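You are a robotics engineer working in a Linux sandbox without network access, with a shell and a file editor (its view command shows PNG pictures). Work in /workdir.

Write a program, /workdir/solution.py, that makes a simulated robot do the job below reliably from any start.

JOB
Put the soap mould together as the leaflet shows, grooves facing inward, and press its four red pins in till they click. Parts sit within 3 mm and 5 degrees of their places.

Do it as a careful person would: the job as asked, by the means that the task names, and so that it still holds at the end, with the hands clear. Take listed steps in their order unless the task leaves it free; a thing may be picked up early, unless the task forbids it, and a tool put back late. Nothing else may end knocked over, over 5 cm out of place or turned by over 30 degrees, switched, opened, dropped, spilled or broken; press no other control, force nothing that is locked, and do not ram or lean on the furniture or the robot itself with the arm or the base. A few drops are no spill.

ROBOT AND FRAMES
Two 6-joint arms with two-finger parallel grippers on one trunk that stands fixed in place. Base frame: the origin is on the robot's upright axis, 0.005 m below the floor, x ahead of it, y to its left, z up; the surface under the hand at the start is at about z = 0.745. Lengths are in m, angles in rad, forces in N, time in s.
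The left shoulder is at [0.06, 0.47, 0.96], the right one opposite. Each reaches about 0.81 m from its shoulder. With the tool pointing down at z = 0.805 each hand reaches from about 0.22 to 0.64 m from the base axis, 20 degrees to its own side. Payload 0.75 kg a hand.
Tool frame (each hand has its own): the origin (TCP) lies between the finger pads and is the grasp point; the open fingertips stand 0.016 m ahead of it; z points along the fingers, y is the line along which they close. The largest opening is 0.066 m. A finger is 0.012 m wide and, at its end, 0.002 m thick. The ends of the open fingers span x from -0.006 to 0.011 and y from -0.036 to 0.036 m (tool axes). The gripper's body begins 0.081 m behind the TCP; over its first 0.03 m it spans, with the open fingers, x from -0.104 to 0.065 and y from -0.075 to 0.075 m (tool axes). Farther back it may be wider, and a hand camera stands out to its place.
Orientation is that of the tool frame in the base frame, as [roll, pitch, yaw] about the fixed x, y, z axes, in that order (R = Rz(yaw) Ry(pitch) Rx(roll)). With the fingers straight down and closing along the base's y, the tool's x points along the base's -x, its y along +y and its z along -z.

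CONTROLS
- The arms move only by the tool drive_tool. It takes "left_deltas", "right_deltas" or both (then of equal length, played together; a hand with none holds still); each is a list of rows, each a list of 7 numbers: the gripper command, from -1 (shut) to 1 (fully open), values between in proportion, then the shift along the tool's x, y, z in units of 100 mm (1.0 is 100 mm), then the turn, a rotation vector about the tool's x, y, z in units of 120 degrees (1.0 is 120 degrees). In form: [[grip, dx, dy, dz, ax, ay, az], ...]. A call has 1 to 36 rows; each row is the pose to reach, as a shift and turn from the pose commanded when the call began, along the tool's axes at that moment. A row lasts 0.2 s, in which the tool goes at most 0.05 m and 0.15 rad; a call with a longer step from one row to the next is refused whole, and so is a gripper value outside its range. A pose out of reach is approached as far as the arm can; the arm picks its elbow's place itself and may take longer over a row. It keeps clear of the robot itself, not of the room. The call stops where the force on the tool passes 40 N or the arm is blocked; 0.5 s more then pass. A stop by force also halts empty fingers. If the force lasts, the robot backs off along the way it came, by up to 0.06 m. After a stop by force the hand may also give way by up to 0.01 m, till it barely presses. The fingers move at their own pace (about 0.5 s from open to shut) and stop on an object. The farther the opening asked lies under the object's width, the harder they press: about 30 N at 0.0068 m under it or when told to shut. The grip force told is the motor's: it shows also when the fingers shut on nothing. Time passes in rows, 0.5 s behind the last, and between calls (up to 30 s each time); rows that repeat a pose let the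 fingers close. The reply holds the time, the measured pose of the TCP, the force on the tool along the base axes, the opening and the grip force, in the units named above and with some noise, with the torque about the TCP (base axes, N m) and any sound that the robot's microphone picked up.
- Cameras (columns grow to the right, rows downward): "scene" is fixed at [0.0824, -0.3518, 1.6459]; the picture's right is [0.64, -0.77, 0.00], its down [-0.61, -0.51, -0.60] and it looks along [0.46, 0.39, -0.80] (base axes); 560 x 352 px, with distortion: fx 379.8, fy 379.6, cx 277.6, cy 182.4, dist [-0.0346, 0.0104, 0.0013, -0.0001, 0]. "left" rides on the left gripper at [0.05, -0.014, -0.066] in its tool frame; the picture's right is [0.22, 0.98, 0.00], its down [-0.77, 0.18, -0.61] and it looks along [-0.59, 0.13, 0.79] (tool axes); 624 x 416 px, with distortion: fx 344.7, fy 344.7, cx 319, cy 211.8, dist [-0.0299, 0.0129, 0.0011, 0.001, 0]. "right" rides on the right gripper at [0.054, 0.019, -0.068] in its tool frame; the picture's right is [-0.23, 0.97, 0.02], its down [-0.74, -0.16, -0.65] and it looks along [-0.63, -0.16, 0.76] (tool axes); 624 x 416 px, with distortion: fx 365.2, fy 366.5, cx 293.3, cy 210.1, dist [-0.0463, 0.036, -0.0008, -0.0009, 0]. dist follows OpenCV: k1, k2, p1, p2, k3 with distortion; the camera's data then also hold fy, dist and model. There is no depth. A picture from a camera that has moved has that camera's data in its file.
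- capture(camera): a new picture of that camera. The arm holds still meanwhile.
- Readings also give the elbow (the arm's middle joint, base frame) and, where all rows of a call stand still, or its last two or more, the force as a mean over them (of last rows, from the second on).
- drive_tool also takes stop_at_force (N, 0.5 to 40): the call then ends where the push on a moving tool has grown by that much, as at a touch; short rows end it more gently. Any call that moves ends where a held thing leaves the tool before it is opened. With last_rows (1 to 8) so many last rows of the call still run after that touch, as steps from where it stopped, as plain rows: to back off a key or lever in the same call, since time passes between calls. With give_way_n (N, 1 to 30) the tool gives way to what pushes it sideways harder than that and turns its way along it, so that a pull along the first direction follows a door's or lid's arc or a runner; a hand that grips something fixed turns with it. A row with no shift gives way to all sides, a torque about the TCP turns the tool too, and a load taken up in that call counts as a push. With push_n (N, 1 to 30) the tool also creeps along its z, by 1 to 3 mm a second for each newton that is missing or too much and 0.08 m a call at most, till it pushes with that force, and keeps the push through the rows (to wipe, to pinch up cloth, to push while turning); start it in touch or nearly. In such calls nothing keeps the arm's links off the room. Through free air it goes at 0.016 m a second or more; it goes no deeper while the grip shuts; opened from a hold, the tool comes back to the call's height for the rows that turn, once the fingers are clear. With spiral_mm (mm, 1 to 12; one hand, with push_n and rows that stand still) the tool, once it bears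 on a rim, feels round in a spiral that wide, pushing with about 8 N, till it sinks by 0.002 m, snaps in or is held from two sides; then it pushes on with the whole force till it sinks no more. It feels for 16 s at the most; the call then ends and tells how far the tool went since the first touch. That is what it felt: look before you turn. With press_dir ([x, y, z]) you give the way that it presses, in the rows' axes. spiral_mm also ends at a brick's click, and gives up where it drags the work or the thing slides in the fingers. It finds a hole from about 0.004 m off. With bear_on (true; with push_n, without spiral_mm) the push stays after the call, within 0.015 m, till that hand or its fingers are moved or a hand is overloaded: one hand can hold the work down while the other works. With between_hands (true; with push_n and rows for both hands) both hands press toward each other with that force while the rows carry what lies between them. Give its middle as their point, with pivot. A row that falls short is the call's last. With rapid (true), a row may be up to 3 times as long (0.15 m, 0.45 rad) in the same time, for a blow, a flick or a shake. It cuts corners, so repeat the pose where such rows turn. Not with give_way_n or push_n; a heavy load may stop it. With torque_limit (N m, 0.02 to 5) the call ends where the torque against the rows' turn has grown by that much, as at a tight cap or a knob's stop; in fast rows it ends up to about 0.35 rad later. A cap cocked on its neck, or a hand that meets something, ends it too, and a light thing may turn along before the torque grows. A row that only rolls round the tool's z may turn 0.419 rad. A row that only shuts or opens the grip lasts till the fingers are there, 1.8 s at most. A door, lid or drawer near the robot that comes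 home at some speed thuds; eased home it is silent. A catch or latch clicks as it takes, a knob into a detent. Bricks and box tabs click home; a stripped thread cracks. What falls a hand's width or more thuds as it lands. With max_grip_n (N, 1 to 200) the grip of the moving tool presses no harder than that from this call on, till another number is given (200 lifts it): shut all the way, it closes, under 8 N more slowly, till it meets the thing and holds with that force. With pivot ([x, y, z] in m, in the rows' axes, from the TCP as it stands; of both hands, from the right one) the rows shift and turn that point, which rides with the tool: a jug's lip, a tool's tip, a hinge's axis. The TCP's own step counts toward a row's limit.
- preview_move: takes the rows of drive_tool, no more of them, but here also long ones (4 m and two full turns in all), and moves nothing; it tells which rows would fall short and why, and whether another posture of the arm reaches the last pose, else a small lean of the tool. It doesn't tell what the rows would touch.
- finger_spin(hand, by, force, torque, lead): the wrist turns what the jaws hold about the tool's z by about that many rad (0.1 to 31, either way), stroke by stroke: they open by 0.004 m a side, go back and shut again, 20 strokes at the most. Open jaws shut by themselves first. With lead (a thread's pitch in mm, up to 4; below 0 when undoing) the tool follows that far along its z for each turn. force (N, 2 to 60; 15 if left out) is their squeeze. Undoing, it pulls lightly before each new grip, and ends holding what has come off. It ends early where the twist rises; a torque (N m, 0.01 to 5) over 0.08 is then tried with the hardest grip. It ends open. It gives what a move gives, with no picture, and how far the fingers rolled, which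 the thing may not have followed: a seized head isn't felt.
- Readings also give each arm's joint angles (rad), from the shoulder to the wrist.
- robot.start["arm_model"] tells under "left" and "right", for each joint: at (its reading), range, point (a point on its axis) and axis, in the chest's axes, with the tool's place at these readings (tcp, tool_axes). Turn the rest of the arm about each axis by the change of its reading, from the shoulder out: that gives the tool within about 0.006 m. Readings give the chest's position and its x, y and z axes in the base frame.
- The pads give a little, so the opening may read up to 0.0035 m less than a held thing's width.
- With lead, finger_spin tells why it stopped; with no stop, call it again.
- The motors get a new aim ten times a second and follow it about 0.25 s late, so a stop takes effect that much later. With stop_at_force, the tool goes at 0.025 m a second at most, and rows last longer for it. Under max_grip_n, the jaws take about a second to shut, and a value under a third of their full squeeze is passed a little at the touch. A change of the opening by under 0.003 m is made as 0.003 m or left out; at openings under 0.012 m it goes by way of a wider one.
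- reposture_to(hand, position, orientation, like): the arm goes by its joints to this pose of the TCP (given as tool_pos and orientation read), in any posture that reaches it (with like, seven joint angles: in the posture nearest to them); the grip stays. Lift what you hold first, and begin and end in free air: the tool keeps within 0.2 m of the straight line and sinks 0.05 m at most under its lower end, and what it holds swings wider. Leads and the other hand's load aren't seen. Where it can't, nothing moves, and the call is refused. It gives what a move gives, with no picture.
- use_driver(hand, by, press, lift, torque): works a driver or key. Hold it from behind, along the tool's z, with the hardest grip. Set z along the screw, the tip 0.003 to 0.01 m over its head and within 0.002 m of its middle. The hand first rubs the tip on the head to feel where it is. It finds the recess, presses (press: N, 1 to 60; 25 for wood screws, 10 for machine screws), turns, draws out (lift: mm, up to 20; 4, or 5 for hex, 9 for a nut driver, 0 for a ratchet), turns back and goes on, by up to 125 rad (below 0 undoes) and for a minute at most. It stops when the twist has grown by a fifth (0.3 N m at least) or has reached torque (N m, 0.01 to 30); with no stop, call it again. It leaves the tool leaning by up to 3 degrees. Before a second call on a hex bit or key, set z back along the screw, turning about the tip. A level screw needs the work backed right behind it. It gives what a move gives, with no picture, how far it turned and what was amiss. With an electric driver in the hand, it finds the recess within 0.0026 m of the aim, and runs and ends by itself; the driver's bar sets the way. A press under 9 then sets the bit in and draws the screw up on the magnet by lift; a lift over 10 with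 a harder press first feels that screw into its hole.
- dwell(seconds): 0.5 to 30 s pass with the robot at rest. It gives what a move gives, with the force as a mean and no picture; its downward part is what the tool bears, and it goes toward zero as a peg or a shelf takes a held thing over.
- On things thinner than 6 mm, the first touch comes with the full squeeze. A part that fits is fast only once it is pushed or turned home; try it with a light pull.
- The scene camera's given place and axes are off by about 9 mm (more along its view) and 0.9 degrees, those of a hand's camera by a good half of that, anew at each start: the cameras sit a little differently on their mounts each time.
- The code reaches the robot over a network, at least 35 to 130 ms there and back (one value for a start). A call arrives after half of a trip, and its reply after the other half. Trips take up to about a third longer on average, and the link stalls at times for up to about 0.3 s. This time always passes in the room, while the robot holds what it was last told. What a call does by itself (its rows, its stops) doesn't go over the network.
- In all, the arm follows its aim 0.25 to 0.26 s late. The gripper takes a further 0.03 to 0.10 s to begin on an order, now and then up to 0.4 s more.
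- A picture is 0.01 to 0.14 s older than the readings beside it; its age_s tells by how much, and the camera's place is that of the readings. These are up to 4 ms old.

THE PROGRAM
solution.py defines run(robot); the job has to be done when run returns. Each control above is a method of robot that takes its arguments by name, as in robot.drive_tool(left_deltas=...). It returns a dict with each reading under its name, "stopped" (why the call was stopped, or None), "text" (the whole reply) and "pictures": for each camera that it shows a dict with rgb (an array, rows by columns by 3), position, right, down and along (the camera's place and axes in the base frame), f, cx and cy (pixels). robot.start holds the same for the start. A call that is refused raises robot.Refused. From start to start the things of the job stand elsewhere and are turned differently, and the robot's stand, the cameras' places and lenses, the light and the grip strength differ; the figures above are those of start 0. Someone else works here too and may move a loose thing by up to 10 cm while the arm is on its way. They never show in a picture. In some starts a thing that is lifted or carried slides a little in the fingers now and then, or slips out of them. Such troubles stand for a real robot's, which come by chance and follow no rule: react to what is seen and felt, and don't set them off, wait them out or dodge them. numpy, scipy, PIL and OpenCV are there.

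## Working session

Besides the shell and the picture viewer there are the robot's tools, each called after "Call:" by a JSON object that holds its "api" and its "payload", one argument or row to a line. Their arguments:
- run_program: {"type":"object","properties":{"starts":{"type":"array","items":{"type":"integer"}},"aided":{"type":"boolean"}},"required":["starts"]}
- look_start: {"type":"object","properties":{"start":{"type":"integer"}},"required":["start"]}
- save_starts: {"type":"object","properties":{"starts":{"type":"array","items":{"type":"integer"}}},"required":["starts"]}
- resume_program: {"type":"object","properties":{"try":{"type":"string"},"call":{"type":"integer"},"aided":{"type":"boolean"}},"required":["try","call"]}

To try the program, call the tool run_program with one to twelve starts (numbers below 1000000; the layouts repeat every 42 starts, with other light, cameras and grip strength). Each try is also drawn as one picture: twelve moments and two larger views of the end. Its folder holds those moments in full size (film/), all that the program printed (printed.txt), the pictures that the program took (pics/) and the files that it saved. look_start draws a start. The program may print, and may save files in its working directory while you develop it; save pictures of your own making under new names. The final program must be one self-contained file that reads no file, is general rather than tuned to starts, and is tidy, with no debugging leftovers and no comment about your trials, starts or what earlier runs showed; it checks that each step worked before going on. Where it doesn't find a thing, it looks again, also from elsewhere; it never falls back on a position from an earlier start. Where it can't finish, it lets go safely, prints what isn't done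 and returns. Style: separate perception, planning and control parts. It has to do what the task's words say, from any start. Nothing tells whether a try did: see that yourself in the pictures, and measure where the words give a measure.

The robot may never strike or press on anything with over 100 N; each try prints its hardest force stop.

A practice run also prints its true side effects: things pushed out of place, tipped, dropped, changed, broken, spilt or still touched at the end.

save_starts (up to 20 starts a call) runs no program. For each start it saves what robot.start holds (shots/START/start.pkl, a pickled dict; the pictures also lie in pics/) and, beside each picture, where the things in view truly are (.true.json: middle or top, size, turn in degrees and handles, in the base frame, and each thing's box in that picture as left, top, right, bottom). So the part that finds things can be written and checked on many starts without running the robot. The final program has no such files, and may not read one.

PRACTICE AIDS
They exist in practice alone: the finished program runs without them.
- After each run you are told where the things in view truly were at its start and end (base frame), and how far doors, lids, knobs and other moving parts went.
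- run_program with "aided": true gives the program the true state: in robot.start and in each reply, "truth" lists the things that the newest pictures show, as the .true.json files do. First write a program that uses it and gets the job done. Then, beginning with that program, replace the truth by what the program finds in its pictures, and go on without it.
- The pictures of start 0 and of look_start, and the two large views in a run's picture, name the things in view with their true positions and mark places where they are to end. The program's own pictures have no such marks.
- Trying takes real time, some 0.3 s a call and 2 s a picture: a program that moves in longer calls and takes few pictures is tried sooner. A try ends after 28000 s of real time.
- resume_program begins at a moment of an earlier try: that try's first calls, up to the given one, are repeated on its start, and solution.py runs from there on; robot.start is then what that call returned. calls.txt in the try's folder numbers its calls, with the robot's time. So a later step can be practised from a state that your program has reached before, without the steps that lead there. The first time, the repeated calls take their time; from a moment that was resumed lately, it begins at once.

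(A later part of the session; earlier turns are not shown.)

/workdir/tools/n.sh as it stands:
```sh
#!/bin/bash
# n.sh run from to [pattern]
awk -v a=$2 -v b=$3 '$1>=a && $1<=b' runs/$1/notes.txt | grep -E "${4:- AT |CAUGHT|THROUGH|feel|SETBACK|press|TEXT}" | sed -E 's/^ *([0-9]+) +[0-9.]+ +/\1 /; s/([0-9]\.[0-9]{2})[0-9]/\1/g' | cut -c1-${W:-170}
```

```bash
cd /workdir && cat src/i_*.py src/j_*.py
```

```text
# ==================================================================================================
# Control: driving the soft arms. A joint moves only once its command leads it by more than its
# play. Pure shifts are carried out precisely; turns are not, and very small ones are left out.
# ==================================================================================================

ROW_SHIFT, ROW_TURN = 0.1, 120 * DEG  # the units of drive_tool
LEAST_TURN = 0.011
FREE_PACE, LOADED_PACE, SLOW_PACE = (0.042, 0.13), (0.036, 0.12), (0.012, 0.06)  # most in one row
JOINT_GRAIN = np.array([0.6, 0.8, 1.0, 1.2, 1.2, 1.2]) * 1e-3  # the least motion that shows
SAG = np.array([0, -10, 5, 2, -5, 0]) * 1e-3  # the lead that bears the arm's weight
PLAY = np.array([4.2, 27.5, 6.3, 2.3, 2.3, 3.0]) * 1e-3  # the shoulder's is per metre of reach
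STIFFNESS = np.array([90, 290, 200, 55, 75, 40])  # N m per rad
EASE = np.array([0.6, 0.85, 0.5, 0, 0, 0])  # the share of its play by which an idle joint may be led
DOUBT = 0.006  # how far the record of a joint's command may be out
DRAG_DOWN, WALL_WEIGHT = 2.3, 0.9  # N, as they show at the wrist


def read_joints(reading, side):
    """Joint angles that agree with the tool's reading and, where that is coarse, with their own."""
    tcp = frame(Rotation.from_euler("xyz", reading[f"{side}_orientation"]).as_matrix(),
                np.subtract(reading[f"{side}_tool_pos"], SHOULDER[side]))
    joints = solve_joints(tcp)
    misfit = np.copysign(np.delete(reading[f"{side}_joint angles"], 2), joints) - joints
    slopes = (solve_joints(nudge(tcp, 1e-6 * np.eye(6)[3:])) - joints) / 1e-6
    return joints + np.linalg.solve(slopes @ slopes.T + np.eye(3), slopes @ misfit) @ slopes


def play(joints):
    return PLAY * [1, length(link_frames(joints)[3][:2, 3]), 1, 1, 1, 1]


def gauge(pose, tolerances):
    """Turns twists into multiples of some tolerances along and about a pose's axes, in mm and mrad."""
    return np.kron(np.eye(2), pose[:3, :3].T) / np.array(tolerances)[:, None] / MM


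def within_reach(arm, tools):
    """Whether the arm can take these poses, at a pinch."""
    return joint_margin(arm.solve(tools)) > min(joint_margin(arm.joints) - 0.02, -0.08)


class Driver:
    """Turns joint paths into rows for drive_tool, and keeps the arms' models up to date."""

    def __init__(self, robot):
        self.robot, self.arms = robot, []
        for side in SIDES:
            tool = shift(*SHOULDER[side]) @ link_frames(read_joints(robot.start, side))[-1]
            picture = robot.capture(camera=side)["pictures"][side]
            self.arms.append(Arm(side, inverse(tool) @ camera_pose(picture), picture))
        self.push, self.clicks = {}, 0
        self.take_in(robot.start)
        self.command = {arm: arm.joints - SAG for arm in self.arms}
        self.jaws = {arm: FULL_OPENING for arm in self.arms}
        self.drift = {}  # by how much the record has been amended, for an arm that is hemmed in

    def take_in(self, reading):
        self.reading = {key: value for key, value in reading.items() if key != "pictures"}  #DBG
        self.clicks += any(sound in reading.get("text", "") for sound in ("snap", "click"))
        for arm in self.arms:
            arm.joints, arm.opening = read_joints(reading, arm.side), reading[f"{arm.side}_opening"]
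            wrist = apply(arm.tool(), [0, 0, -WRIST_TO_TCP])
            wrench = np.r_[reading[f"{arm.side}_ft_force"], reading[f"{arm.side}_wrist_torque"]]
            torque = -arm.jacobian(wrist)[:, 1] @ wrench
            self.push[arm] = torque / length(wrist[:2] - arm.mount[:2, 3]) - DRAG_DOWN
            if arm.load:
                arm.load.pose = arm.tool() @ arm.hold
                self.push[arm] += WALL_WEIGHT * ("wall" in arm.load.kind)

    def capture(self, arm=None):
        name = arm.side if arm else "scene"
        return View(self.robot.capture(camera=name)["pictures"][name], self.arms, arm)

    def send(self, arm, commands, **options):
        """Plays joint commands, one to a row; tells whether all of them ran."""
        start, stopped = arm.joints, False
        for first in range(0, len(commands), 36):
            origin = link_frames(self.command[arm] + SAG)[-1]
            poses = link_frames(np.array(commands[first:first + 36]) + SAG)[-1]
            rows = offset(inverse(origin) @ poses, np.eye(4))
            for row, previous in zip(rows, [np.zeros(6), *rows]):
                if length(row[3:] - previous[3:]) < LEAST_TURN:
                    row[3:] = previous[3:]
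            grip = np.full(len(rows), np.clip(2 * self.jaws[arm] / FULL_OPENING - 1, -1, 1))
            deltas = np.c_[grip, rows[:, :3] / ROW_SHIFT, rows[:, 3:] / ROW_TURN]
            try:
                reply = self.robot.drive_tool(**{f"{arm.side}_deltas": deltas.tolist()}, **options)
            except self.robot.Refused as refusal:
                raise Setback(f"the {arm.side} arm refused a move") from refusal
            self.take_in(reply)
            self.command[arm] = solve_joints(origin @ nudge(np.eye(4), rows[-1])) - SAG
            if stopped := bool(reply["stopped"]):
                break
        if stopped:
            self.command[arm] = arm.joints - SAG
        elif self.push[arm] < 1.5:
            self.reckon_command(arm, start, [*commands[:-1], self.command[arm]])
        for hand in self.arms:
            if hand.load and hand.opening < EMPTY_OPENING:
                raise Setback(f"the {hand.load.kind} slipped out of the {hand.side} hand")
        return not stopped

    def reckon_command(self, arm, start, commands):
        """Renews the record of the command from where the joints are and which way they came."""
        expected, width, motion = start, play(arm.joints), arm.joints - start
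        for command in commands:
            expected = np.clip(expected, command - width, command + width)
        unforeseen = (expected == start) & (np.abs(motion) > 2.5 * JOINT_GRAIN)
        lead = np.where(unforeseen, np.sign(motion) * width, commands[-1] - expected)
        amendment = arm.joints + lead - commands[-1]
        if arm in self.drift:
            amendment = np.clip(self.drift[arm] + amendment, -DOUBT, DOUBT) - self.drift[arm]
            self.drift[arm] += amendment
        self.command[arm] = commands[-1] + amendment

    def hem_in(self, arm, hemmed=True):
        """Notes whether the tool may be held back by what it touches, so that trims don't wind it up."""
        if hemmed:
            self.drift.setdefault(arm, np.zeros(6))
        else:
            self.drift.pop(arm, None)

    def rows(self, arm, commands, pace):
        """Thins a path of joint commands out to as few rows as the pace allows."""
        commands = joint_path([self.command[arm], *commands], 0.008)
        poses = link_frames(commands)[-1]
        steps = offset(poses[1:], poses[:-1])
        time = np.r_[0, np.cumsum((length(steps.reshape(-1, 2, 3)) / pace).max(1))]
        count = int(time[-1]) + 1
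        return [*commands[np.searchsorted(time, np.arange(1, count) * time[-1] / count)], commands[-1]]

    def transit(self, arm, way):
        self.hem_in(arm, False)
        rows = self.rows(arm, way[1:], LOADED_PACE if arm.load else FREE_PACE)
        if not self.send(arm, rows + rows[-1:]) or travel(arm.joints, way[-1]) > 0.25:
            raise Setback(f"the {arm.side} arm was stopped on its way")

    def glide(self, arm, goal, pace=SLOW_PACE, **options):
        """Takes up the joints' play, then moves the tool along a straight line."""
        twist = offset(goal, arm.tool())
        count = int(max(length(twist[:3]) / pace[0], length(twist[3:]) / pace[1])) + 1
        path = nudge(arm.tool(), np.linspace(0, twist, count + 1)[1:])
        if not within_reach(arm, path).all():
            raise Setback(f"the {arm.side} arm cannot reach that far")
        commands, reached = [self.command[arm]], arm.joints
        for joints in arm.solve(path):
            moving = np.abs(joints - reached) > JOINT_GRAIN
            lead = np.sign(joints - reached) * play(joints)
            for aim in (reached, joints) if len(commands) == 1 else (joints,):
                commands.append(np.where(moving, aim + lead, commands[-1]))
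            reached = np.where(moving, joints, reached)
        return self.send(arm, joint_path(commands, 0.14)[1:], **options)

    def best_shift(self, arm, slopes, wanted, guess):
        """The pure shift of the command that does most of what is wanted, and what it leaves undone."""
        joints_per_shift = np.linalg.inv(arm.jacobian(arm.tool()[:3, 3]))[:, :3]
        widths = np.outer((0.8, 1.15), play(arm.joints))[:, None]
        slack = np.clip(self.command[arm] - arm.joints, -play(arm.joints), play(arm.joints))
        present = self.command[arm] - arm.joints + slack * (widths / play(arm.joints) - 1)
        for reach, step in ((0.008, 0.0008), (0.0012, 0.0002)):
            shifts = guess + grid(*[span(reach, step)] * 3)
            leads = present + shifts @ joints_per_shift.T
            left = wanted - (leads - np.clip(leads, -widths, widths)) @ slopes.T
            shrug = np.maximum(widths - leads, 0)[0, :, 1]  # the shoulder is best kept ready to sink
            best = np.argmin((left ** 2).sum(2).mean(0) + length(shifts) / 0.04 + shrug / 0.012)
            guess = shifts[best]
        return guess, left[:, best].mean(0)

    def best_command(self, arm, slopes, wanted):
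        """The command that does what is wanted with the fewest joints, reversed as little as may be."""
        present, width, options = self.command[arm] - arm.joints, play(arm.joints), []
        for used in grid(*[(0, 1)] * 6):
            columns = slopes * used
            change = np.linalg.solve(columns.T @ columns + np.eye(6) / 0.1 ** 2, columns.T @ wanted)
            scatter = 0.3 * JOINT_GRAIN ** 2 + (0.08 * (np.sign(change) * width - present)) ** 2
            cost = np.sum((columns @ change - wanted) ** 2) + (columns ** 2 @ scatter).sum()
            options.append((cost, change))
        change = min(options, key=lambda option: option[0])[1]
        at_ease = np.clip(present, -EASE * width, EASE * width)
        return arm.joints + np.where(change != 0, change + np.sign(change) * width, at_ease)

    def trim(self, arm, point, twist, weights, may_turn=True):
        """Makes up a small twist about a point that rides with the tool, if it can by a pure shift."""
        slopes, wanted = weights @ arm.jacobian(point), weights @ twist
        step, left = self.best_shift(arm, slopes, wanted, twist[:3])
        if not may_turn or np.abs(left).max() < 0.9:
            note("   shift", step / MM, left)  #DBG
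            return self.shift_by(arm, step)
        command = self.best_command(arm, slopes, wanted)
        poses = link_frames(np.array([self.command[arm], command]))[-1]
        rows = self.rows(arm, [command], FREE_PACE)
        if length(offset(*poses)[3:]) < 1.5 * LEAST_TURN:  # so go by a detour within the shoulder's play
            detour = 1.5 * np.copysign(play(arm.joints), arm.joints - command) * np.eye(6)[1]
            rows = [command + detour, command]
        note("   turn", (command - self.command[arm]) * 1e3, len(rows))  #DBG
        return self.send(arm, rows)

    def shift_by(self, arm, step):
        steps = np.linspace(0, step, int(length(step) / 0.005) + 2)[1:]
        pose = link_frames(self.command[arm] + SAG)[-1]
        return self.send(arm, solve_joints(shift(*steps.T) @ pose) - SAG)

    def settle(self, arm, riding, goal, tolerances, tries):
        """Trims a frame that rides with the tool to a goal; tells whether it came near enough."""
        weights = gauge(goal, tolerances)
        for attempt in range(tries + 1):
            pose, patience = arm.tool() @ riding, 1 + 0.5 * attempt / tries
            twist = offset(goal, pose)
            note("  settle", gauge(goal, np.ones(6)) @ twist, self.push[arm])  #DBG
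            if np.abs(weights @ twist).max() < patience:
                return True
            if attempt < tries:
                self.trim(arm, pose[:3, 3], twist, weights / patience)
        return False

    def press(self, arm, point, aim, force):
        """Shifts a point that rides with the tool to an aim, where it is to bear down with a force."""
        slopes = arm.jacobian(point)[:3]
        bend = -force * slopes[2] / STIFFNESS
        lead = bend + np.clip(bend / 0.004, -1, 1) * play(arm.joints)
        return self.shift_by(arm, aim - point + slopes @ (arm.joints + lead - self.command[arm]))

    def drag(self, arm, goal):
        """Commands a pose, however far the tool trails it."""
        return self.send(arm, self.rows(arm, [arm.solve(goal)], (0.003, 0.02)))

    def set_jaws(self, arm, opening, rows=2):
        self.jaws[arm] = opening
        self.send(arm, [self.command[arm]] * rows)
# ==================================================================================================
# Control: looking, picking and handing over
# ==================================================================================================

PADS = shift(z=0.01)  # where a hand grips, from its TCP
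HAND_AIM = np.array([2, 1, 2, 55, 100, 40])  # tolerances for an open hand, in mm and mrad


class Skills:
    def __init__(self, driver, bench):
        self.driver, self.bench = driver, bench

    def go(self, arm, posture):
        """Takes an arm to a posture through free air, sending the other one to rest if need be."""
        other = self.bench.other(arm)
        crowded = gap_between(arm.balls(posture, loaded=True), other.balls()) < ELBOW_ROOM
        way = plan_transit(self.bench, arm, posture)
        if (crowded or way is None) and not other.load:
            if (away := plan_transit(self.bench, other, other.rest)) is not None:
                self.driver.transit(other, away)
                way = plan_transit(self.bench, arm, posture)
        if way is None:
            raise Setback(f"the {arm.side} arm finds no free way")
        self.driver.transit(arm, way)

    def stand_by(self, arm, postures, part=None):
        """Takes the free hand to where it can watch a part while the other arm takes some postures."""
        self.driver.jaws[arm] = arm.opening = FULL_OPENING
        self.go(arm, plan_watch(self.bench, arm, postures, part))

    def look(self, arm, target, distance, earlier=()):
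        self.driver.jaws[arm] = arm.opening = FULL_OPENING
        self.go(arm, plan_look(self.bench, arm, target, distance, earlier))
        return self.driver.capture(arm)

    def reach(self, arm, goal, laxity):
        """Takes the open hand straight to a pose, to within some multiple of the usual tolerances."""
        ran, touching = self.driver.glide(arm, goal, stop_at_force=20), self.driver.push[arm] > 5
        if not ran or touching and length(offset(arm.tool(), goal)[:3]) > 0.004:
            raise Setback(f"the {arm.side} hand met something")
        self.driver.hem_in(arm, touching)
< truncated lines 271-343 >
...taker, goal, 0.8)
            self.grip(taker, part, grasp.widths)
            self.release(giver, 0.018)
        finally:
            idle = giver if taker.load else taker
            driver.glide(idle, plan_retreat(bench, idle), LOADED_PACE)

    def put_down(self, arm, goal):
        driver, part = self.driver, arm.load
        self.go(arm, arm.solve(shift(z=HOVER + 0.02) @ goal))
        for height in (0.02, *np.arange(0.012, -0.011, -0.003)):
            if not driver.glide(arm, shift(z=height) @ goal) or driver.push[arm] > 3:
                break
        self.release(arm, 0.02)
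        part.pose = goal @ arm.hold
        self.rise(arm)

    def press_home(self, pin):
        """Bears down on a pin with the shut fingertips, harder and harder till it clicks."""
        driver, bench = self.driver, self.bench
        arm, goal = plan_press(bench, pin)
        edge = apply(inverse(goal), pin.top)
        driver.jaws[arm] = 0
        self.go(arm, arm.solve(shift(z=HOVER) @ goal))
        self.stand_by(bench.other(arm), [arm.joints, arm.solve(goal)], pin)
        self.inspect(pin)
        if pin.checked:
            return
        goal = shift(*pin.top - apply(goal, edge)) @ goal
        self.reach(arm, shift(z=0.006) @ goal, 0.7)
        driver.hem_in(arm)
        clicks, force, home = driver.clicks, 2, pin.top[2] - bench.misses(pin)[0, 2]
        point = apply(arm.tool(), edge)
        while driver.clicks == clicks and force < 36 and point[2] > home - 0.004:
            ran = driver.press(arm, point, np.r_[pin.top[:2], point[2] - 0.002], force)
            before, point = point, apply(arm.tool(), edge)
            note(" press", force, driver.push[arm], (point - np.r_[pin.top[:2], home]) / MM, np.array(driver.reading[f"{arm.side}_ft_force"]))  #DBG
            sunk = before[2] - point[2]
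            force = max(force + 3 * (sunk < 0.0015) - 3 * (sunk > 0.004), 2) if ran else np.inf
        if driver.clicks > clicks and force < 36:  # the catch takes a little short of home
            driver.press(arm, point, np.r_[pin.top[:2], point[2] - 0.002], force)
        pin.checked = driver.clicks > clicks or abs(point[2] - home) < 0.0035
        pin.pose = bench.seat_pose("pin", pin.seat) @ shift(z=0 if pin.checked else max(point[2] - home, 0))
        driver.press(arm, point, point + [0, 0, 0.006], -3)
        self.rise(arm)

    def inspect(self, part):
        """Measures where a part that has been let go in the mould has come to rest."""
        bench = self.bench
        views = [self.driver.capture(arm) for arm in bench.arms]
        found = find_seated(views, bench, part)
        keep("placed", views, part, bench.parts)  #DBG
        if found:
            track_mould(views, bench)
            bench.judge(part)
        if not found or part.seat is None:
            raise Setback(f"the {part.kind} does not sit in its place")

    def draw_base(self, arm, tool, hook, distance):
        """Hooks the shut fingers behind the liner and draws the base toward the robot."""
        driver, base = self.driver, self.bench.base
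        way, fingers = -base.pose[:3, 1], finger_points(0, np.linspace(FINGERTIP, 0, 17)).reshape(-1, 3)
        low = apply(inverse(base.pose) @ tool, fingers) - hook
        slack = low[low[:, 2] < LINER[2] * MM, 1].min()
        driver.jaws[arm] = 0
        self.go(arm, arm.solve(shift(z=HOVER) @ tool))
        self.reach(arm, shift(z=0.01) @ tool, 1.5)
        driver.glide(arm, shift(z=-0.004) @ tool)
        for aim in np.arange(0.004, slack + distance + 0.04, 0.004):
            ran = driver.drag(arm, shift(*aim * way) @ shift(z=-0.008) @ tool)
            moved = arm.tool()[:3, 3] - tool[:3, 3]
            note(" drag", aim / MM, moved @ base.pose[:3, :3] / MM, np.array(driver.reading[f"{arm.side}_ft_force"]))  #DBG
            if not ran or moved @ way > slack + distance - 0.003:
                break
        base.pose = drawn(base, hook, moved @ way - slack)
        self.rise(arm)


# ==================================================================================================
# Control: setting a part into its seat while the other hand's camera watches
# ==================================================================================================

OVER, UNDER = 0.0022, 0.0028  # how far over a gate a part is centred, and how far under it is then sent
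STEP_DOWN = 0.005  # so little that a part which is caught bears only a few newtons
FLOOR = (0.0, "base")  # the seat itself, taken as a gate
HEAD_START = 0.005  # by which one end of a bar goes in before the other
SPLAY = 1.3 * MM  # how far out a long wall may stand for a short wall that holds the other one
AIR_AIM = np.array([2, 2, 2, 15, 8, 3.5])  # tolerances for a bar in free air, in mm and mrad
PIN_AIM = np.array([2, 2, 2, 14, 14, 200])
GUIDED_AIM = np.array([0.35, 0.35, 0.9, 40, 25, 10])


class Fitting:
    """One hand's work of setting its load into a seat.

    The part is turned only in free air; among the other parts it is guided by pure shifts.
    """

    def __init__(self, skills, arm, index):
        self.skills, self.driver, self.bench = skills, skills.driver, skills.bench
        self.arm, self.part, self.index = arm, arm.load, index
        self.gates = GATES[self.part.kind]
        self.catches = dict.fromkeys([*self.gates, FLOOR], 0)  # how often it was caught at each
        self.seen = False  # whether the part has been made out since it was carried
        self.choose_variant(0)
        self.aim_at(self.gates[0])

    def choose_variant(self, reluctance):
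        arm, variants = self.arm, seat_variants(self.part)[0]
        costs = place_costs(self.bench, arm, self.part, self.index, grasp_of(arm), 0.03)[:, 0]
        costs += reluctance * travel(arm.joints, arm.solve(self.seat @ variants @ inverse(arm.hold)))
        if not np.isfinite(costs.min()):
            raise Setback(f"the {self.part.kind} has slid too far in the fingers")
        self.variant = variants[costs.argmin()]

    def aim_at(self, gate):
        """Aims at a gate: clear of the liner, and elsewhere a little otherwise after each catch."""
        count = self.catches[gate]
        spiral = 0.15 * count * np.array([np.cos(2.4 * count), np.sin(2.4 * count)])
        self.aside = MM * np.array([0, -0.7 - 0.5 * min(count, 4)] if gate[1] == "base" else spiral)
        self.gate, self.level = gate, gate[0] * MM * self.part.scale

    @property
    def seat(self):
        return self.bench.seat_pose(self.part.kind, self.index)

    def goal(self, height, tilt=0.0):
        """Where the part should be with its lower end at a height over the gate."""
        height += self.level + abs(tilt) * CORNER_Y * MM
        berth = self.bench.berth(self.part.kind, self.index, self.gate)
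        return berth @ shift(*self.aside, height) @ turn("y", tilt) @ self.variant

    def leads(self):
        """The part's points that are to pass the gate, and their ways to where they are to pass it."""
        passing = self.seat @ shift(*self.aside, self.level) @ self.variant
        proper, actual = self.bench.crossings(self.part.kind, self.index, self.gate)
        points = apply(self.part.pose @ inverse(passing), proper)
        return points, actual - points

    def heights(self):
        return -self.leads()[1][:, 2]

    def pending(self):
        """Which of these points are not through: still over the gate, or gone down beside it."""
        astray = np.abs(self.leads()[1] @ self.seat[:3, :2]) / MM
        return (self.heights() > -1.2 * MM) | (astray > (8, 2.5 if "divider" in self.part.kind else 8)).any(1)

    def sides(self):
        """Toward which end of the seat each of these points lies."""
        return np.sign(apply(inverse(self.seat), self.leads()[0])[:, 0])

    def splay(self):
        """How far the parts at the gate stand outward of their places."""
        proper, actual = self.bench.crossings(self.part.kind, self.index, self.gate)
        return ((actual - proper) * unit(proper - proper.mean(0))).sum(1)

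    def watch(self):
        """Measures the part and the mould anew; tells whether the part was made out."""
        views = [self.driver.capture(arm) for arm in self.bench.arms]
        found = find_load(views, self.bench, self.arm, carried=not self.seen)
        self.seen |= found
        keep("watch", views, self.part, self.bench.parts)  #DBG
        track_mould(views, self.bench, self.arm if found else None)
        note(" AT", self.level / MM, -self.leads()[1] @ self.seat[:3, :3] / MM, "push", self.driver.push[self.arm], "" if found else "BLIND")  #DBG
        keep("watch", views, self.part, self.bench.parts)  #DBG
        return found

    def approach(self):
        arm, watcher = self.arm, self.bench.other(self.arm)
        heights = OVER, -self.level, HOVER + 0.015 - self.level
        postures = [arm.solve(self.goal(height) @ inverse(arm.hold)) for height in heights]
        self.skills.go(arm, postures[-1])
        self.skills.stand_by(watcher, postures)
        self.watch()
        self.choose_variant(1.0)

    def slant(self):
        """The tilt that sends one end ahead: that farther from the hand, or one that is to hook a wall."""
        if self.part.kind in ("pin", "long wall"):
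            return 0.0
        side = -np.copysign(1, (self.variant @ inverse(self.arm.hold) @ PADS)[0, 3])
        if self.part.kind == "short wall" and self.splay().max() > 0.8 * SPLAY:
            side = self.sides()[self.splay().argmax()]
        return side * HEAD_START / length(np.subtract(*self.leads()[0]))

    def line_up(self):
        """Turns the part to suit its seat while it sinks through free air, the joints' play taken up."""
        arm, driver = self.arm, self.driver
        driver.hem_in(arm, False)
        for laxity in (1, 1.3, 1.8):
            tilt, tolerances = self.slant(), laxity * (PIN_AIM if self.part.kind == "pin" else AIR_AIM)
            for height in (0.036, 0.024):
                driver.glide(arm, self.goal(height, tilt) @ inverse(arm.hold))
            if not self.watch():
                raise Setback(f"the {self.part.kind} cannot be made out in the {arm.side} hand")
            for height in np.linspace(self.heights().min() - 0.003, 0.008, 5):
                if driver.settle(arm, arm.hold, self.goal(height, self.slant()), tolerances, tries=1):
                    return

    def guide(self, height, leading=slice(None), force=2, trims=4):
        """Shifts the part till its leading points are a height over the gate, or under it, or it bears."""
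        def wanted():
            ways = self.leads()[1][leading]
            return np.r_[ways.mean(0)[:2], height + (ways[:, 2].min() if height < 0 else ways[:, 2].max())]

        for extra in range(-int(abs(wanted()[2]) / STEP_DOWN), trims + 1):
            point, way, extra = self.leads()[0][leading].mean(0), wanted(), max(extra, 0)
            centred = length(way[:2]) < (0.4 + 0.06 * extra) * MM
            if way[2] > -1 * MM if height < 0 else centred and abs(way[2]) < 1.5 * MM:
                break
            way[2] = np.clip(way[2] - 0.6 * MM * extra * (height < 0), -STEP_DOWN, 2 * STEP_DOWN)
            self.driver.hem_in(self.arm, self.gate != self.gates[0] or self.heights().min() + way[2] < 1.5 * MM)
            self.driver.trim(self.arm, point, np.r_[way, 0, 0, 0], gauge(self.seat, GUIDED_AIM), may_turn=False)
            note("  guide", height / MM, -self.leads()[1] @ self.seat[:3, :3] / MM, self.driver.push[self.arm])  #DBG
            lag = self.leads()[0][leading, 2].mean() - point[2] - way[2]
            if lag > 1.5 * MM and self.driver.push[self.arm] > force:
                break

    def thread(self, gate):
        """Takes the part through a gate, its lower end first; tells whether the way down is open."""
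        first, at_liner = gate == self.gates[0], gate[1] == "base"
        self.aim_at(gate)
        for _ in range(4):
            pending, heights, excess = self.pending(), self.heights(), 0
            if not pending.any():
                break
            leading = pending & ((heights < heights[pending].min() + 0.0025) | at_liner)
            if self.part.kind == "short wall" and gate[0] == LAP and not pending.all():
                excess = max(self.splay()[leading][0] - SPLAY, 0)  # the hooked wall stops at the liner
                self.aside[0] -= self.sides()[leading][0] * excess
            if not 0.8 * MM < heights[leading].min() < 0.006:
                self.guide(0.005, leading, trims=0)
                self.watch()
            self.guide(OVER, leading, trims=7)
            if excess > 1 * MM:
                return False
            self.guide(-UNDER, leading, force=2 if first and pending.all() else 3.5)
            self.watch()
            if self.pending()[leading].any():
                note("CAUGHT", self.part.kind, self.index, self.gate[0], leading, self.pending())  #DBG
                self.catches[gate] += 1
                if first and self.pending().all() or abs(self.part.pose[2, 0]) > 0.07:
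                    return False
            self.aim_at(gate)
        note("THROUGH", self.part.kind, self.index, self.gate[0], self.pending(), "attempt", self.catches[gate])  #DBG
        return not self.pending().any() or at_liner and not first

    def go_in(self):
        for _ in range(7):
            self.line_up()
            if all(self.thread(gate) for gate in self.gates):
                return
            self.aim_at(self.gates[0])
            self.guide(0.005, trims=0)
        raise Setback(f"the {self.part.kind} does not go in")

    def set_down(self):
        if self.part.kind == "pin":  # it would jam if it were held all the way
            return self.guide(0.012 - self.level)
        self.aim_at(FLOOR)
        if self.part.kind != "long wall":
            self.aside = np.zeros(2)
            return self.guide(-0.1 * MM, force=5)
        for inward in (0.15 * MM, 0.8 * MM):  # till an end lies against the liner
            self.aside = np.array([0, inward])
            self.guide(0)
            self.watch()
            gaps = self.leads()[1] @ self.seat[:3, 1] - inward
            if gaps.min() < 0 or gaps.max() < 0.8 * MM:
                break

    def let_go(self):
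        part = self.part
        self.skills.release(self.arm, 0.026 if part.kind == "long wall" else 0.014)
        part.pose, part.seat = part.pose @ inverse(self.variant), self.index
        self.skills.rise(self.arm)

    def perform(self):
        self.approach()
        checkpoint(self.skills.job, "over")  #DBG
        try:
            self.go_in()
            self.set_down()
        except Setback:
            self.aim_at(self.gates[0])
            if not self.pending().any():  # to lift it now could carry other parts along
                self.let_go()
            raise
        self.let_go()
        if self.part.kind != "pin":
            self.driver.set_jaws(self.arm, FULL_OPENING, rows=1)
            self.skills.inspect(self.part)
```

```bash
cd /workdir && sed -n 38,118p src/j_*.py; cat src/k_*.py
```

```text
        ran, touching = self.driver.glide(arm, goal, stop_at_force=20), self.driver.push[arm] > 5
        if not ran or touching and length(offset(arm.tool(), goal)[:3]) > 0.004:
            raise Setback(f"the {arm.side} hand met something")
        self.driver.hem_in(arm, touching)
        self.driver.settle(arm, PADS, goal @ PADS, laxity * HAND_AIM, tries=3)
        if length(offset(arm.tool() @ PADS, goal @ PADS)[:3]) > 0.008:
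            raise Setback(f"the {arm.side} hand fell short")

    def rise(self, arm, height=HOVER):
        """Lifts the hand straight up by a height, or as far as the arm reaches."""
        goals = shift(z=np.linspace(0, height, 13)) @ arm.tool()
        self.driver.glide(arm, goals[np.cumprod(within_reach(arm, goals)).sum() - 1])

    def grip(self, arm, part, width):
        self.driver.set_jaws(arm, 0, rows=4)
        note(" grip", arm.opening / MM, width / MM, self.driver.reading[f"{arm.side}_gripper_force"])  #DBG
        if not max(width - 0.0055, EMPTY_OPENING) < arm.opening < width + 0.003:
            self.driver.set_jaws(arm, max(width, arm.opening) + 0.012)
            raise Setback(f"the {arm.side} hand missed the {part.kind}")
        arm.load, arm.hold, arm.failures = part, inverse(arm.tool()) @ part.pose, 0

    def release(self, arm, room):
        arm.load = None
        self.driver.set_jaws(arm, min(arm.opening + room, FULL_OPENING), rows=3)
        self.driver.hem_in(arm, False)

    def take(self, arm, part, grasp):
        """Looks at a resting part twice, comes straight down on it and grips it."""
        driver, bench = self.driver, self.bench
        variant = pick_variants(part)[0][pick_costs(bench, arm, part, grasp[None]).argmin()]
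        overview = self.look(arm, part.middle, 0.15 + 0.3 * part.size[0])
        if not track_part([overview], bench, part):
            raise Setback(f"the {part.kind} is not where it was")
        hovers = arm.solve(shift(z=HOVER + np.arange(4) * 0.02) @ part.pose @ variant @ grasp.poses)
        self.go(arm, hovers[np.minimum(bench.clearance(*arm.balls(hovers)), 0.008).argmax()])
        close_up = driver.capture(arm)
        if not track_part([overview, close_up], bench, part) or belied([close_up], bench, [part]):
            raise Setback(f"the {part.kind} has been moved")
        goal = part.pose @ variant @ grasp.poses
        driver.jaws[arm] = pick_openings(bench, part, goal[None], grasp.widths[None])[0][0]
        goal = shift(z=max(bench.table - lowest_tip(goal, driver.jaws[arm]) - 0.5 * MM, 0)) @ goal
        self.reach(arm, shift(z=0.03) @ goal, 1.2)
        self.reach(arm, goal, 0.8)
        self.grip(arm, part, grasp.widths)
        arm.hold = arm.hold @ variant

    def pick(self, arm, part, grasp):
        self.take(arm, part, grasp)
        self.rise(arm, HOVER + 0.01)

    def slide(self, arm, part, grasp, motion):
        """Moves a part along the table without lifting it."""
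        self.take(arm, part, grasp)
        try:
            self.driver.glide(arm, shift(z=0.001) @ motion @ arm.tool())
        finally:
            self.release(arm, 0.012)
        self.rise(arm)

    def hand_over(self, giver, grasp):
        driver, bench = self.driver, self.bench
        taker, part = bench.other(giver), giver.load
        self.go(giver, giver.solve(plan_meeting(bench, giver, grasp) @ inverse(giver.hold)))
        self.stand_by(taker, [giver.joints])
        views = [driver.capture(taker), driver.capture(giver)]
        find_load(views, bench, giver, carried=True)
        self.go(taker, taker.solve(part.pose @ grasp.poses @ shift(z=-HOVER)))
        views.append(driver.capture(taker))
        found = find_load(views, bench, giver)
        keep("hold", views, part, bench.parts)  #DBG
        if not found:
            raise Setback(f"the {part.kind} cannot be made out in the {giver.side} hand")
        goal = part.pose @ grasp.poses
        driver.jaws[taker] = grasp.widths + 0.014
        try:
            self.reach(taker, goal @ shift(z=-0.03), 2)
            self.reach(taker, goal, 0.8)
            self.grip(taker, part, grasp.widths)
            self.release(giver, 0.018)
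        finally:
            idle = giver if taker.load else taker
# ==================================================================================================
# The job
# ==================================================================================================

NOMINAL_TABLE = 0.745
MOST_STEPS, MOST_SETBACKS = 150, 8  # in all, and in a row
MOST_SETBACKS = 4  #DBG
SURVEYS = (((0.28, 0.02), (0.34, 0.24), (0.56, 0.22), (0.47, 0.35), (0.6, 0.44), (0.38, 0.46)),
           ((0.36, 0.08), (0.22, 0.16), (0.26, 0.38), (0.5, 0.56), (0.7, 0.5), (0.68, 0.3), (0.45, 0.2)))


class Job:
    def __init__(self, robot):
        self.driver = Driver(robot)
        self.bench = Bench(self.driver.arms, NOMINAL_TABLE)
        self.skills = Skills(self.driver, self.bench)
        self.skills.job = self  #DBG
        self.router = None
        self.agenda = [self.get_bearings, self.take_stock, self.draw_base_near]  # to do before going on
        self.reviewed = False  # whether the mould has been looked over since it was last touched

    def locate_base(self):
        bench, views = self.bench, [self.driver.capture()]
        for arm in bench.arms:
            self.skills.go(arm, arm.rest)
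        base = None if bench.setbacks else find_base(views + [self.driver.capture()], bench.table)
        for x, y in np.roll([(0.46, 0.06), (0.46, -0.06), (0.46, 0.2), (0.46, -0.2), (0.36, 0.01)],
                            -bench.setbacks, 0):
            if base is None:
                arm = bench.arms[int(y < 0)]
                base = find_base([self.skills.look(arm, np.array([x, y, bench.table]), 0.42)], bench.table)
                self.skills.go(arm, arm.rest)
        if base is None:
            raise Setback("the mould's base is not to be seen")
        bench.base = base

    def get_bearings(self):
        """Finds the base, and calibrates both arms on it."""
        bench, views = self.bench, []
        for arm in bench.arms:
            arm.set_errors(0 * arm.errors)
        self.locate_base()
        for arm in bench.arms:
            for posture in plan_calibration(bench, arm, 11):
                self.skills.go(arm, posture)
                views.append(self.driver.capture(arm))
            self.skills.go(arm, arm.rest)
        views = calibrate(bench.arms, bench.base, views)
        if min(sum(view.arm is arm for view in views) for arm in bench.arms) < 8 - bench.setbacks:
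            raise Setback("the pictures of the base disagree")
        bench.table, bench.homes["base"] = bench.base.pose[2, 3], Part("base", bench.base.pose, 1)
        bench.parts = [bench.base, find_leaflet(views + [self.driver.capture()], bench)]

    def look_at_mould(self, count=2):
        """Finds the mould anew in at least so many views, and gives them."""
        bench, views = self.bench, []
        for distance, arm in itertools.product((0.3, 0.36, 0.44), bench.arms):
            if not arm.load:
                views.append(self.skills.look(arm, bench.base.middle, distance, views))
                if len(views) >= count and find_mould(views, bench):
                    return views
        raise Setback("the mould is not to be found")

    def take_stock(self, views=()):
        """Looks over the table for the loose things, and again from elsewhere if any are lacking."""
        bench, views = self.bench, list(views)
        for targets in SURVEYS:
            for arm, sign in zip(bench.arms, (1, -1)):
                for target in np.c_[np.multiply(targets, [1, sign]), [bench.table] * len(targets)]:
                    if bench.outline is None or bench.inset(target) > -0.03:
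                        views.append(self.skills.look(arm, target, 0.35))
                self.skills.go(arm, arm.rest)
            keep("stock", views, bench)  #DBG
            bench.outline = find_outline(views, bench.table)
            bench.fence = find_fence(bench.outline)
            find_stock(views, bench)
            note("STOCK", len(bench.parts), [kind for kind in SEATS if lacking(bench, kind)])  #DBG
            sure = all(part.quality > GOOD for part in bench.loose)
            if sure and not any(lacking(bench, kind) for kind in (*SEATS, "block")):
                break

    def draw_base_near(self):
        for _ in range(3):
            if plan := plan_draw(self.bench):
                self.skills.draw_base(*plan)
                self.look_at_mould()

    def review(self):
        views = self.look_at_mould(4)
        keep("review", views, self.bench)  #DBG
        review_mould(views, self.bench)
        self.reviewed = True

    def recover(self):
        """Gets the hands clear after a setback, and looks at things anew."""
        bench = self.bench
        self.get_clear()
        views = self.look_at_mould()
        if any(arm.load for arm in bench.arms):
            review_mould(views, bench)
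        else:
            self.take_stock(views)

    def get_clear(self):
        bench = self.bench
        for arm in bench.arms:
            if arm.load and arm.opening < EMPTY_OPENING:
                bench.parts.remove(arm.load)
                arm.load = None
        for arm in bench.arms:
            if bench.clearance(*arm.balls(loaded=True)) < ELBOW_ROOM / 2:
                self.skills.rise(arm)

    def advance(self):
        """Takes the next step toward filling one of the seats whose turn it is."""
        bench, skills, self.reviewed = self.bench, self.skills, False
        kinds, indices = zip(*bench.due_seats)
        for arm in bench.arms:
            if arm.load and arm.load.kind != kinds[0]:
                return skills.put_down(arm, plan_lay_aside(bench, arm))
        for part in bench.mould[1:]:
            if not part.checked and not any(arm.load for arm in bench.arms):
                return skills.press_home(part)
        if kinds[0] == "pin" and not any(arm.load for arm in bench.arms) and (plan := plan_slide(bench)):
            return skills.slide(*plan)
        if not self.router or self.router.sample.kind != kinds[0]:
            self.router = Router(bench, kinds[0])
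        step = self.router.next_step(indices)
        note("ROUTE", harness.rdesc(step))  #DBG
        if step.action == "pick":
            skills.pick(step.arm, step.part, step.target)
        elif step.action == "hand over":
            skills.hand_over(step.arm, step.target)
        elif step.action == "put down":
            skills.put_down(step.arm, step.target)
        else:
            Fitting(skills, step.arm, step.target).perform()

    def work(self):
        bench, fewest = self.bench, len(self.bench.open_seats)
        for _ in range(MOST_STEPS):
            if bench.setbacks >= MOST_SETBACKS or self.reviewed and not bench.open_seats:
                break
            try:
                if self.agenda:
                    self.agenda[0]()
                    self.agenda.pop(0)
                elif bench.open_seats:
                    self.advance()
                else:
                    self.review()
                checkpoint(self, f"step{14 - len(bench.open_seats)}")  #DBG
            except Setback as setback:
                print(f"Setback: {setback}.")
                note("SETBACK", setback)  #DBG
                bench.setbacks += 1
                for arm in bench.arms:
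                    arm.failures += 1
                if bench.parts and self.recover not in self.agenda:
                    self.agenda.insert(0, self.recover)
                checkpoint(self, "setback")  #DBG
            if len(bench.open_seats) < fewest:
                bench.setbacks, fewest = 0, len(bench.open_seats)
        self.finish()

    def finish(self):
        """Lays down what is still held, takes the hands away and tells how the job stands."""
        bench = self.bench
        with suppress(Setback):
            self.get_clear()
        for arm in bench.arms:
            with suppress(Setback):
                if arm.load:
                    self.skills.put_down(arm, plan_lay_aside(bench, arm))
            with suppress(Setback):
                self.skills.go(arm, arm.rest)
        undone = [kind for kind, _ in bench.open_seats]
        undone += [part.kind for part in bench.parts if part.checked and not bench.sits(part)]
        for kind in SEATS:
            if kind in undone:
                print(f"Not done: {undone.count(kind)} of the {kind}s are not in place.")
        if not undone:
            print("The mould is put together and its pins are pressed home.")
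        note("FINISH", undone)  #DBG


def run(robot):
    Job(robot).work()
```

```bash
cd /workdir && W=170 tools/n.sh 029_start2 255 340 | tail -150
```

```text
261 AT 42.79 [0.6 1.6 11.8 0.7 1.4 7.2] push 1.36 
270 AT 42.79 [0.6 -2.0 4.6 0.5 -0.5 -1.7] push 0.17 
279 AT 42.79 [-1.1 1.2 -1.4 -1.4 2.9 -12.3] push -2.82 
279 THROUGH short wall 0 41.80 [0.0 0.0] attempt 0
282 AT 20.78 [-0.7 -1.0 15.9 -1.2 2.5 6.6] push 0.53 
292 AT 20.78 [-0.3 -1.6 9.8 -0.5 1.0 -2.6] push 1.37 
295 AT 20.78 [-0.8 -1.6 5.6 -0.9 0.0 -9.6] push 3.37 
305 AT 20.78 [2.7 0.3 -0.5 -1.4 1.0 -15.8] push 5.24 
305 CAUGHT short wall 0 20.30 [1.0 0.0] [1.0 0.0]
318 SETBACK the mould is not where it was
324 SETBACK the mould is not to be found
330 SETBACK the mould is not to be found
336 SETBACK the mould is not to be found
```

```bash
cd /workdir && awk '$1>=255 && $1<=322' runs/029_start2/notes.txt | cut -c1-200; sed -n 255,322p runs/029_start2/calls.txt | cut -c1-120 | tail -22
```

```text
 255  379.5   settle [-0.0 2.6 2.8 0.2 -5.0 4.1] 0.530
 255  379.5    shift [-2.5 1.3 -9.0] [-0.2 -0.5 -0.1 -0.0 0.2 -0.0]
 256  380.5   guide 5.000 [0.3 -0.7 20.0 0.5 -1.4 14.7] -0.123
 256  380.5    shift [-0.8 1.5 -4.8] [0.1 -0.4 -0.1 0.0 -0.0 0.0]
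 257  381.5   guide 5.000 [-0.4 0.4 14.8 -0.3 -0.1 9.0] 1.227
 257  381.5    shift [-0.3 -0.4 -5.2] [0.0 -0.5 -0.0 -0.0 0.1 -0.0]
 258  382.6   guide 5.000 [1.0 2.0 12.5 1.2 1.6 8.0] 0.407
 258  382.6    shift [-0.7 -1.1 -0.0] [0.9 -1.3 -0.2 0.1 -0.1 -0.0]
 259  383.4   guide 5.000 [0.8 1.6 12.0 0.9 1.0 7.6] 1.367
 261  383.4  load 0.624 0.624 [0.2 0.1 -0.4 -2.1 0.3 -1.5] 15.000
 261  383.4   mould 0.716 [0.1 0.1 0.0] [-0.3 0.0 -0.3 -0.9] [-0.5 0.1 -0.5 -0.2] [0.4 0.0 0.4 0.0]
 261  383.4  AT 42.796 [0.6 1.6 11.8 0.7 1.4 7.2] push 1.367 
 261  383.4    shift [-1.2 -1.6 -7.8] [0.9 -1.7 0.1 -0.1 0.1 -0.0]
 262  384.8   guide 2.200 [-1.4 0.5 4.5 -1.3 0.6 -0.0] 0.566
 262  384.8    shift [7.2 -1.2 8.8] [-0.2 -0.1 0.3 0.2 -0.3 -0.7]
 263  386.0   guide 2.200 [-2.1 0.5 6.9 -2.0 1.6 0.7] -0.996
 263  386.0    shift [2.1 -0.9 -0.7] [-0.0 -0.2 0.4 -0.0 0.1 0.1]
 264  386.8   guide 2.200 [-0.7 -2.1 6.8 -0.7 -1.2 0.4] -0.446
 264  386.8    shift [0.4 0.7 1.4] [-0.4 0.7 0.0 -0.0 0.0 -0.1]
 265  387.6   guide 2.200 [0.8 -1.1 8.6 0.9 -0.2 2.6] 0.573
 265  387.6    shift [-0.1 -0.2 1.4] [-1.3 1.5 0.1 0.0 -0.1 -0.0]
 266  388.5   guide 2.200 [0.4 -1.5 8.5 0.4 -0.6 2.0] -0.437
 266  388.5    shift [-0.1 -0.2 -2.6] [-1.5 0.9 0.4 -0.0 0.0 -0.0]
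 267  389.3   guide 2.200 [0.6 -1.1 8.6 0.7 0.1 2.4] -0.148
 267  389.3    shift [0.2 0.9 -3.2] [-1.3 0.1 -0.5 0.0 -0.1 0.0]
 268  390.1   guide -2.800 [0.3 -1.5 4.5 0.3 0.3 -2.2] 0.170
 270  390.1  load 0.598 0.598 [-0.1 0.0 -0.7 14.0 -0.4 -3.6] 15.000
 270  390.1   mould 0.721 [0.0 0.2 -0.7] [-0.3 0.0 -0.3 -0.9] [-0.5 0.1 -0.5 -0.2] [0.2 -0.2 0.2 0.3]
 270  390.1  AT 42.796 [0.6 -2.0 4.6 0.5 -0.5 -1.7] push 0.170 
 270  390.1    shift [-4.0 4.0 -2.2] [-0.3 0.2 -0.1 -0.0 0.0 0.6]
 271  391.5   guide 2.200 [1.5 -1.1 3.5 1.4 -0.9 -2.4] -0.123
 271  391.5    shift [-1.6 0.9 2.1] [-0.2 0.0 -1.3 0.0 -0.1 -0.1]
 272  392.4   guide 2.200 [0.9 -0.7 2.7 0.8 -0.6 -3.3] -0.589
 272  392.4    shift [-1.0 0.4 0.9] [-0.0 -0.2 -0.5 0.0 -0.0 0.0]
 273  393.2   guide 2.200 [-0.5 0.3 2.8 -0.6 0.3 -3.5] -0.874
 273  393.2    shift [0.5 0.3 -6.2] [0.7 -0.7 -0.0 0.0 -0.0 0.2]
 274  394.2   guide -2.800 [0.1 0.9 0.8 0.0 1.0 -5.0] -0.260
 274  394.2    shift [-2.3 -2.9 -4.8] [1.1 -1.5 0.1 -0.1 0.2 0.0]
 275  395.2   guide -2.800 [1.8 2.4 -0.6 1.7 2.5 -4.6] 0.826
 275  395.2    shift [2.5 -3.2 2.6] [0.7 -0.7 -0.2 0.2 -0.3 -0.4]
 276  396.0   guide -2.800 [1.0 1.8 -1.5 1.0 2.0 -5.8] -1.112
 276  396.0    shift [0.6 -1.4 -2.9] [-0.1 -0.0 0.4 0.0 -0.1 -0.2]
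 277  396.9   guide -2.800 [-0.3 1.0 -4.2 -0.4 2.0 -8.8] -2.829
 279  396.9  load 0.482 0.482 [-0.8 0.1 -0.5 -0.2 32.2 0.5] 15.000
 279  396.9   mould 0.718 [0.0 -0.1 -0.3] [-0.3 0.0 -0.3 -0.9] [-0.6 -0.0 -0.6 -0.4] [-0.0 0.1 -0.0 0.5]
 279  396.9  AT 42.796 [-1.1 1.2 -1.4 -1.4 2.9 -12.3] push -2.829 
 279  396.9 THROUGH short wall 0 41.800 [0.0 0.0] attempt 0
 279  396.9    shift [1.3 -3.7 -9.1] [0.5 0.1 -0.8 -0.1 0.2 -0.2]
 280  398.3   guide 5.000 [-0.7 -1.1 16.5 -1.1 2.2 6.7] 0.536
 282  398.3  load 0.548 0.548 [0.3 -0.1 -0.1 -4.8 -2.9 5.1] 15.000
 282  398.3   mould 0.719 [0.1 0.1 -0.3] [-0.3 0.0 -0.3 -0.9] [-0.5 -0.1 -0.5 -0.4] [-0.2 0.0 -0.2 0.6]
 282  398.3  AT 20.784 [-0.7 -1.0 15.9 -1.2 2.5 6.6] push 0.536 
 282  398.3    shift [1.8 -2.1 -4.4] [-0.0 -0.0 -0.0 0.0 0.0 -0.0]
 283  399.8   guide 2.200 [-0.6 -2.7 10.8 -1.1 0.7 1.1] 0.913
 283  399.8    shift [0.2 5.5 5.5] [-0.0 -0.3 -0.1 0.1 -0.2 0.7]
 284  400.8   guide 2.200 [-0.7 -2.8 10.7 -1.3 -0.9 -0.6] 0.147
 284  400.8    shift [0.7 1.6 2.8] [0.1 0.1 -0.0 -0.0 0.0 0.1]
 285  401.6   guide 2.200 [-0.2 -2.1 12.4 -0.8 -0.6 0.8] 0.768
 285  401.6    shift [0.6 0.8 1.4] [0.0 -0.0 0.0 0.0 -0.0 -0.0]
 286  402.5   guide 2.200 [0.3 -1.9 13.7 -0.3 -0.6 2.0] -0.347
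 286  402.5    shift [1.0 -0.2 0.2] [-0.1 -0.1 0.0 0.0 -0.0 -0.2]
 287  403.3   guide 2.200 [0.8 -1.7 14.5 0.2 -0.3 2.9] 0.298
 287  403.3    shift [1.7 -0.3 -4.2] [0.0 0.1 0.1 0.1 -0.2 -0.1]
 288  404.1   guide -2.800 [0.9 -1.4 11.6 0.2 -0.1 -0.6] 1.883
 288  404.1    shift [-0.7 0.8 -0.6] [-0.2 -0.1 0.0 0.0 -0.1 -0.1]
 289  404.9   guide -2.800 [0.9 -1.0 10.8 0.2 0.4 -1.4] 0.542
 289  404.9    shift [-0.7 0.8 -1.8] [-0.8 -0.1 -0.1 0.0 -0.0 0.1]
 290  405.8   guide -2.800 [1.0 -1.1 9.5 0.3 0.5 -2.7] 1.378
 292  405.8  load 0.545 0.545 [-0.2 -0.1 -0.4 1.0 3.1 -1.4] 15.000
 292  405.8   mould 0.725 [0.6 0.2 -1.7] [-0.3 0.0 -0.3 -0.9] [-0.4 -0.1 -0.4 0.6] [-0.6 -0.4 -0.6 0.6]
 292  405.8  AT 20.784 [-0.3 -1.6 9.8 -0.5 1.0 -2.6] push 1.378 
 292  405.8    shift [-0.9 2.2 -4.8] [0.0 0.2 -0.0 -0.0 0.0 0.2]
 293  407.1   guide 5.000 [-0.4 -1.2 4.8 -0.6 0.9 -8.2] 3.370
 295  407.1  load 0.468 0.535 [-0.2 0.0 -0.3 12.1 15.4 -1.1] 15.000
 295  407.1   mould 0.747 [0.2 0.1 -0.3] [-0.3 0.0 -0.3 -0.9] [-0.3 0.0 -0.3 1.1] [-0.6 -0.7 -0.6 0.5]
 295  407.1  AT 20.784 [-0.8 -1.6 5.6 -0.9 0.0 -9.6] push 3.370 
 295  407.1    shift [0.3 0.6 -3.6] [-0.1 0.0 0.0 -0.1 0.1 -0.1]
 296  408.3   guide 2.200 [1.2 0.8 3.2 1.2 3.2 -10.8] 2.404
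 296  408.3    shift [-1.0 -1.6 3.4] [-0.3 0.0 0.4 0.0 -0.1 0.0]
 297  409.2   guide 2.200 [1.5 0.7 2.9 1.4 3.2 -10.9] -1.086
 297  409.2    shift [1.1 -1.8 2.1] [-0.3 -0.2 0.6 0.0 -0.2 0.1]
 298  410.0   guide 2.200 [1.5 0.7 2.8 1.4 3.3 -11.0] -1.821
 298  410.0    shift [0.9 1.2 3.6] [-0.2 0.1 -0.4 0.1 -0.3 -0.2]
 299  410.8   guide 2.200 [0.5 -0.3 2.4 0.4 2.5 -12.4] -0.270
 299  410.8    shift [-1.8 -4.3 -13.2] [-0.8 0.9 0.1 -0.2 0.4 -0.3]
 300  412.0   guide -2.800 [1.6 0.0 -0.7 1.7 3.6 -13.4] 0.536
 300  412.0    shift [-3.2 2.6 0.5] [-0.6 1.3 -0.7 0.0 -0.1 0.5]
 301  412.9   guide -2.800 [1.7 0.1 -0.9 1.8 3.3 -13.2] -0.321
 301  412.9    shift [-1.7 0.1 -6.5] [0.0 -0.2 0.2 -0.0 0.1 0.2]
 302  413.9   guide -2.800 [2.0 0.5 -1.5 2.2 3.0 -13.0] 3.156
 302  413.9    shift [-0.2 -0.5 -2.1] [0.2 0.1 0.2 0.1 -0.0 -0.2]
 303  414.7   guide -2.800 [2.3 0.5 -2.0 2.5 3.1 -12.7] 5.242
 305  414.7  load 0.439 0.513 [-0.2 0.1 -0.1 -12.0 25.7 3.7] 15.000
 305  414.7   follow long wall 1 0.607 [1.8 3.8 0.1 -0.4 0.9 4.2]
 305  414.7   mould 0.720 [-0.4 0.1 0.1] [-0.3 0.0 -0.3 -0.9] [-0.5 -0.2 -0.5 0.6] [2.5 -4.3 2.5 -1.5]
 305  414.7  AT 20.784 [2.7 0.3 -0.5 -1.4 1.0 -15.8] push 5.242 
 305  414.7 CAUGHT short wall 0 20.300 [1.0 0.0] [1.0 0.0]
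 305  414.7    shift [5.0 5.4 19.2] [-0.4 -2.7 5.2 0.4 -0.8 -0.2]
 306  416.7   guide 5.000 [0.3 -0.1 -17.8 -4.1 -1.0 -37.6] -0.725
 306  416.7    shift [2.5 4.2 17.8] [0.7 -2.0 1.5 0.2 -0.5 0.1]
 307  418.1   guide 5.000 [2.9 0.8 -7.8 -1.7 -0.4 -29.3] -0.638
 307  418.1    shift [-0.4 0.1 11.6] [0.1 -0.1 0.0 0.0 -0.1 0.0]
 308  419.4   guide 5.000 [0.8 0.8 -3.0 -4.0 -0.6 -26.0] -3.342
 308  419.4    shift [4.0 -4.7 7.4] [0.2 -0.2 0.1 -0.1 0.2 -0.8]
 309  420.4   guide 5.000 [0.5 1.3 3.4 -4.4 1.9 -19.5] -5.790
 309  420.4    shift [2.5 -0.9 8.2] [-0.2 -0.0 0.0 -0.0 0.1 -0.0]
 310  421.4   guide 5.000 [0.3 0.8 10.4 -4.7 2.7 -13.2] -4.062
 310  421.4    shift [-0.0 0.2 6.6] [-0.1 0.0 -0.0 -0.1 0.2 0.5]
 311  422.4   guide 5.000 [1.1 -3.1 15.1 -4.0 -2.5 -9.2] -4.463
 311  422.4    shift [-3.3 5.8 6.2] [-0.3 -0.1 -0.0 -0.1 0.2 0.8]
 312  423.5   guide 5.000 [2.9 -2.7 21.2 -2.1 -3.9 -3.1] -5.225
 312  423.5    shift [-2.0 2.1 4.3] [-0.0 -0.2 0.1 -0.1 0.2 0.1]
 313  424.5   guide 5.000 [3.1 -2.9 23.5 -2.0 -5.2 -1.3] -5.944
 313  424.5    shift [-1.6 3.8 6.3] [-0.0 -0.0 -0.0 -0.0 0.0 0.0]
 314  425.5   guide 5.000 [2.1 2.1 30.2 -3.0 -0.2 5.6] -5.338
 318  428.2  load 0.466 0.466 [0.7 0.1 -0.2 27.9 3.1 -26.8] 15.600
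 318  428.2   follow base 4 0.242 [-0.6 0.7 0.1 0.9 0.1 4.0]
 318  428.2 SETBACK the mould is not where it was
 318  428.2 CHECKPOINT setback
 322  439.7 base 0.690 [475.0 85.0 763.9]
 322  439.7 mould 0.243 [467.4 84.1 747.1] -76.112
301 412.9 s drive_tool
302 413.9 s drive_tool
303 414.7 s drive_tool
304 414.8 s capture
305 414.9 s capture
306 416.7 s drive_tool
307 418.1 s drive_tool
308 419.4 s drive_tool
309 420.4 s drive_tool
310 421.4 s drive_tool
311 422.4 s drive_tool
312 423.5 s drive_tool
313 424.5 s drive_tool
314 425.5 s drive_tool
315 426.9 s drive_tool
316 428.2 s drive_tool
317 428.3 s capture
318 428.4 s capture
319 436.0 s drive_tool
320 436.1 s capture
321 439.7 s drive_tool
322 439.9 s capture
```

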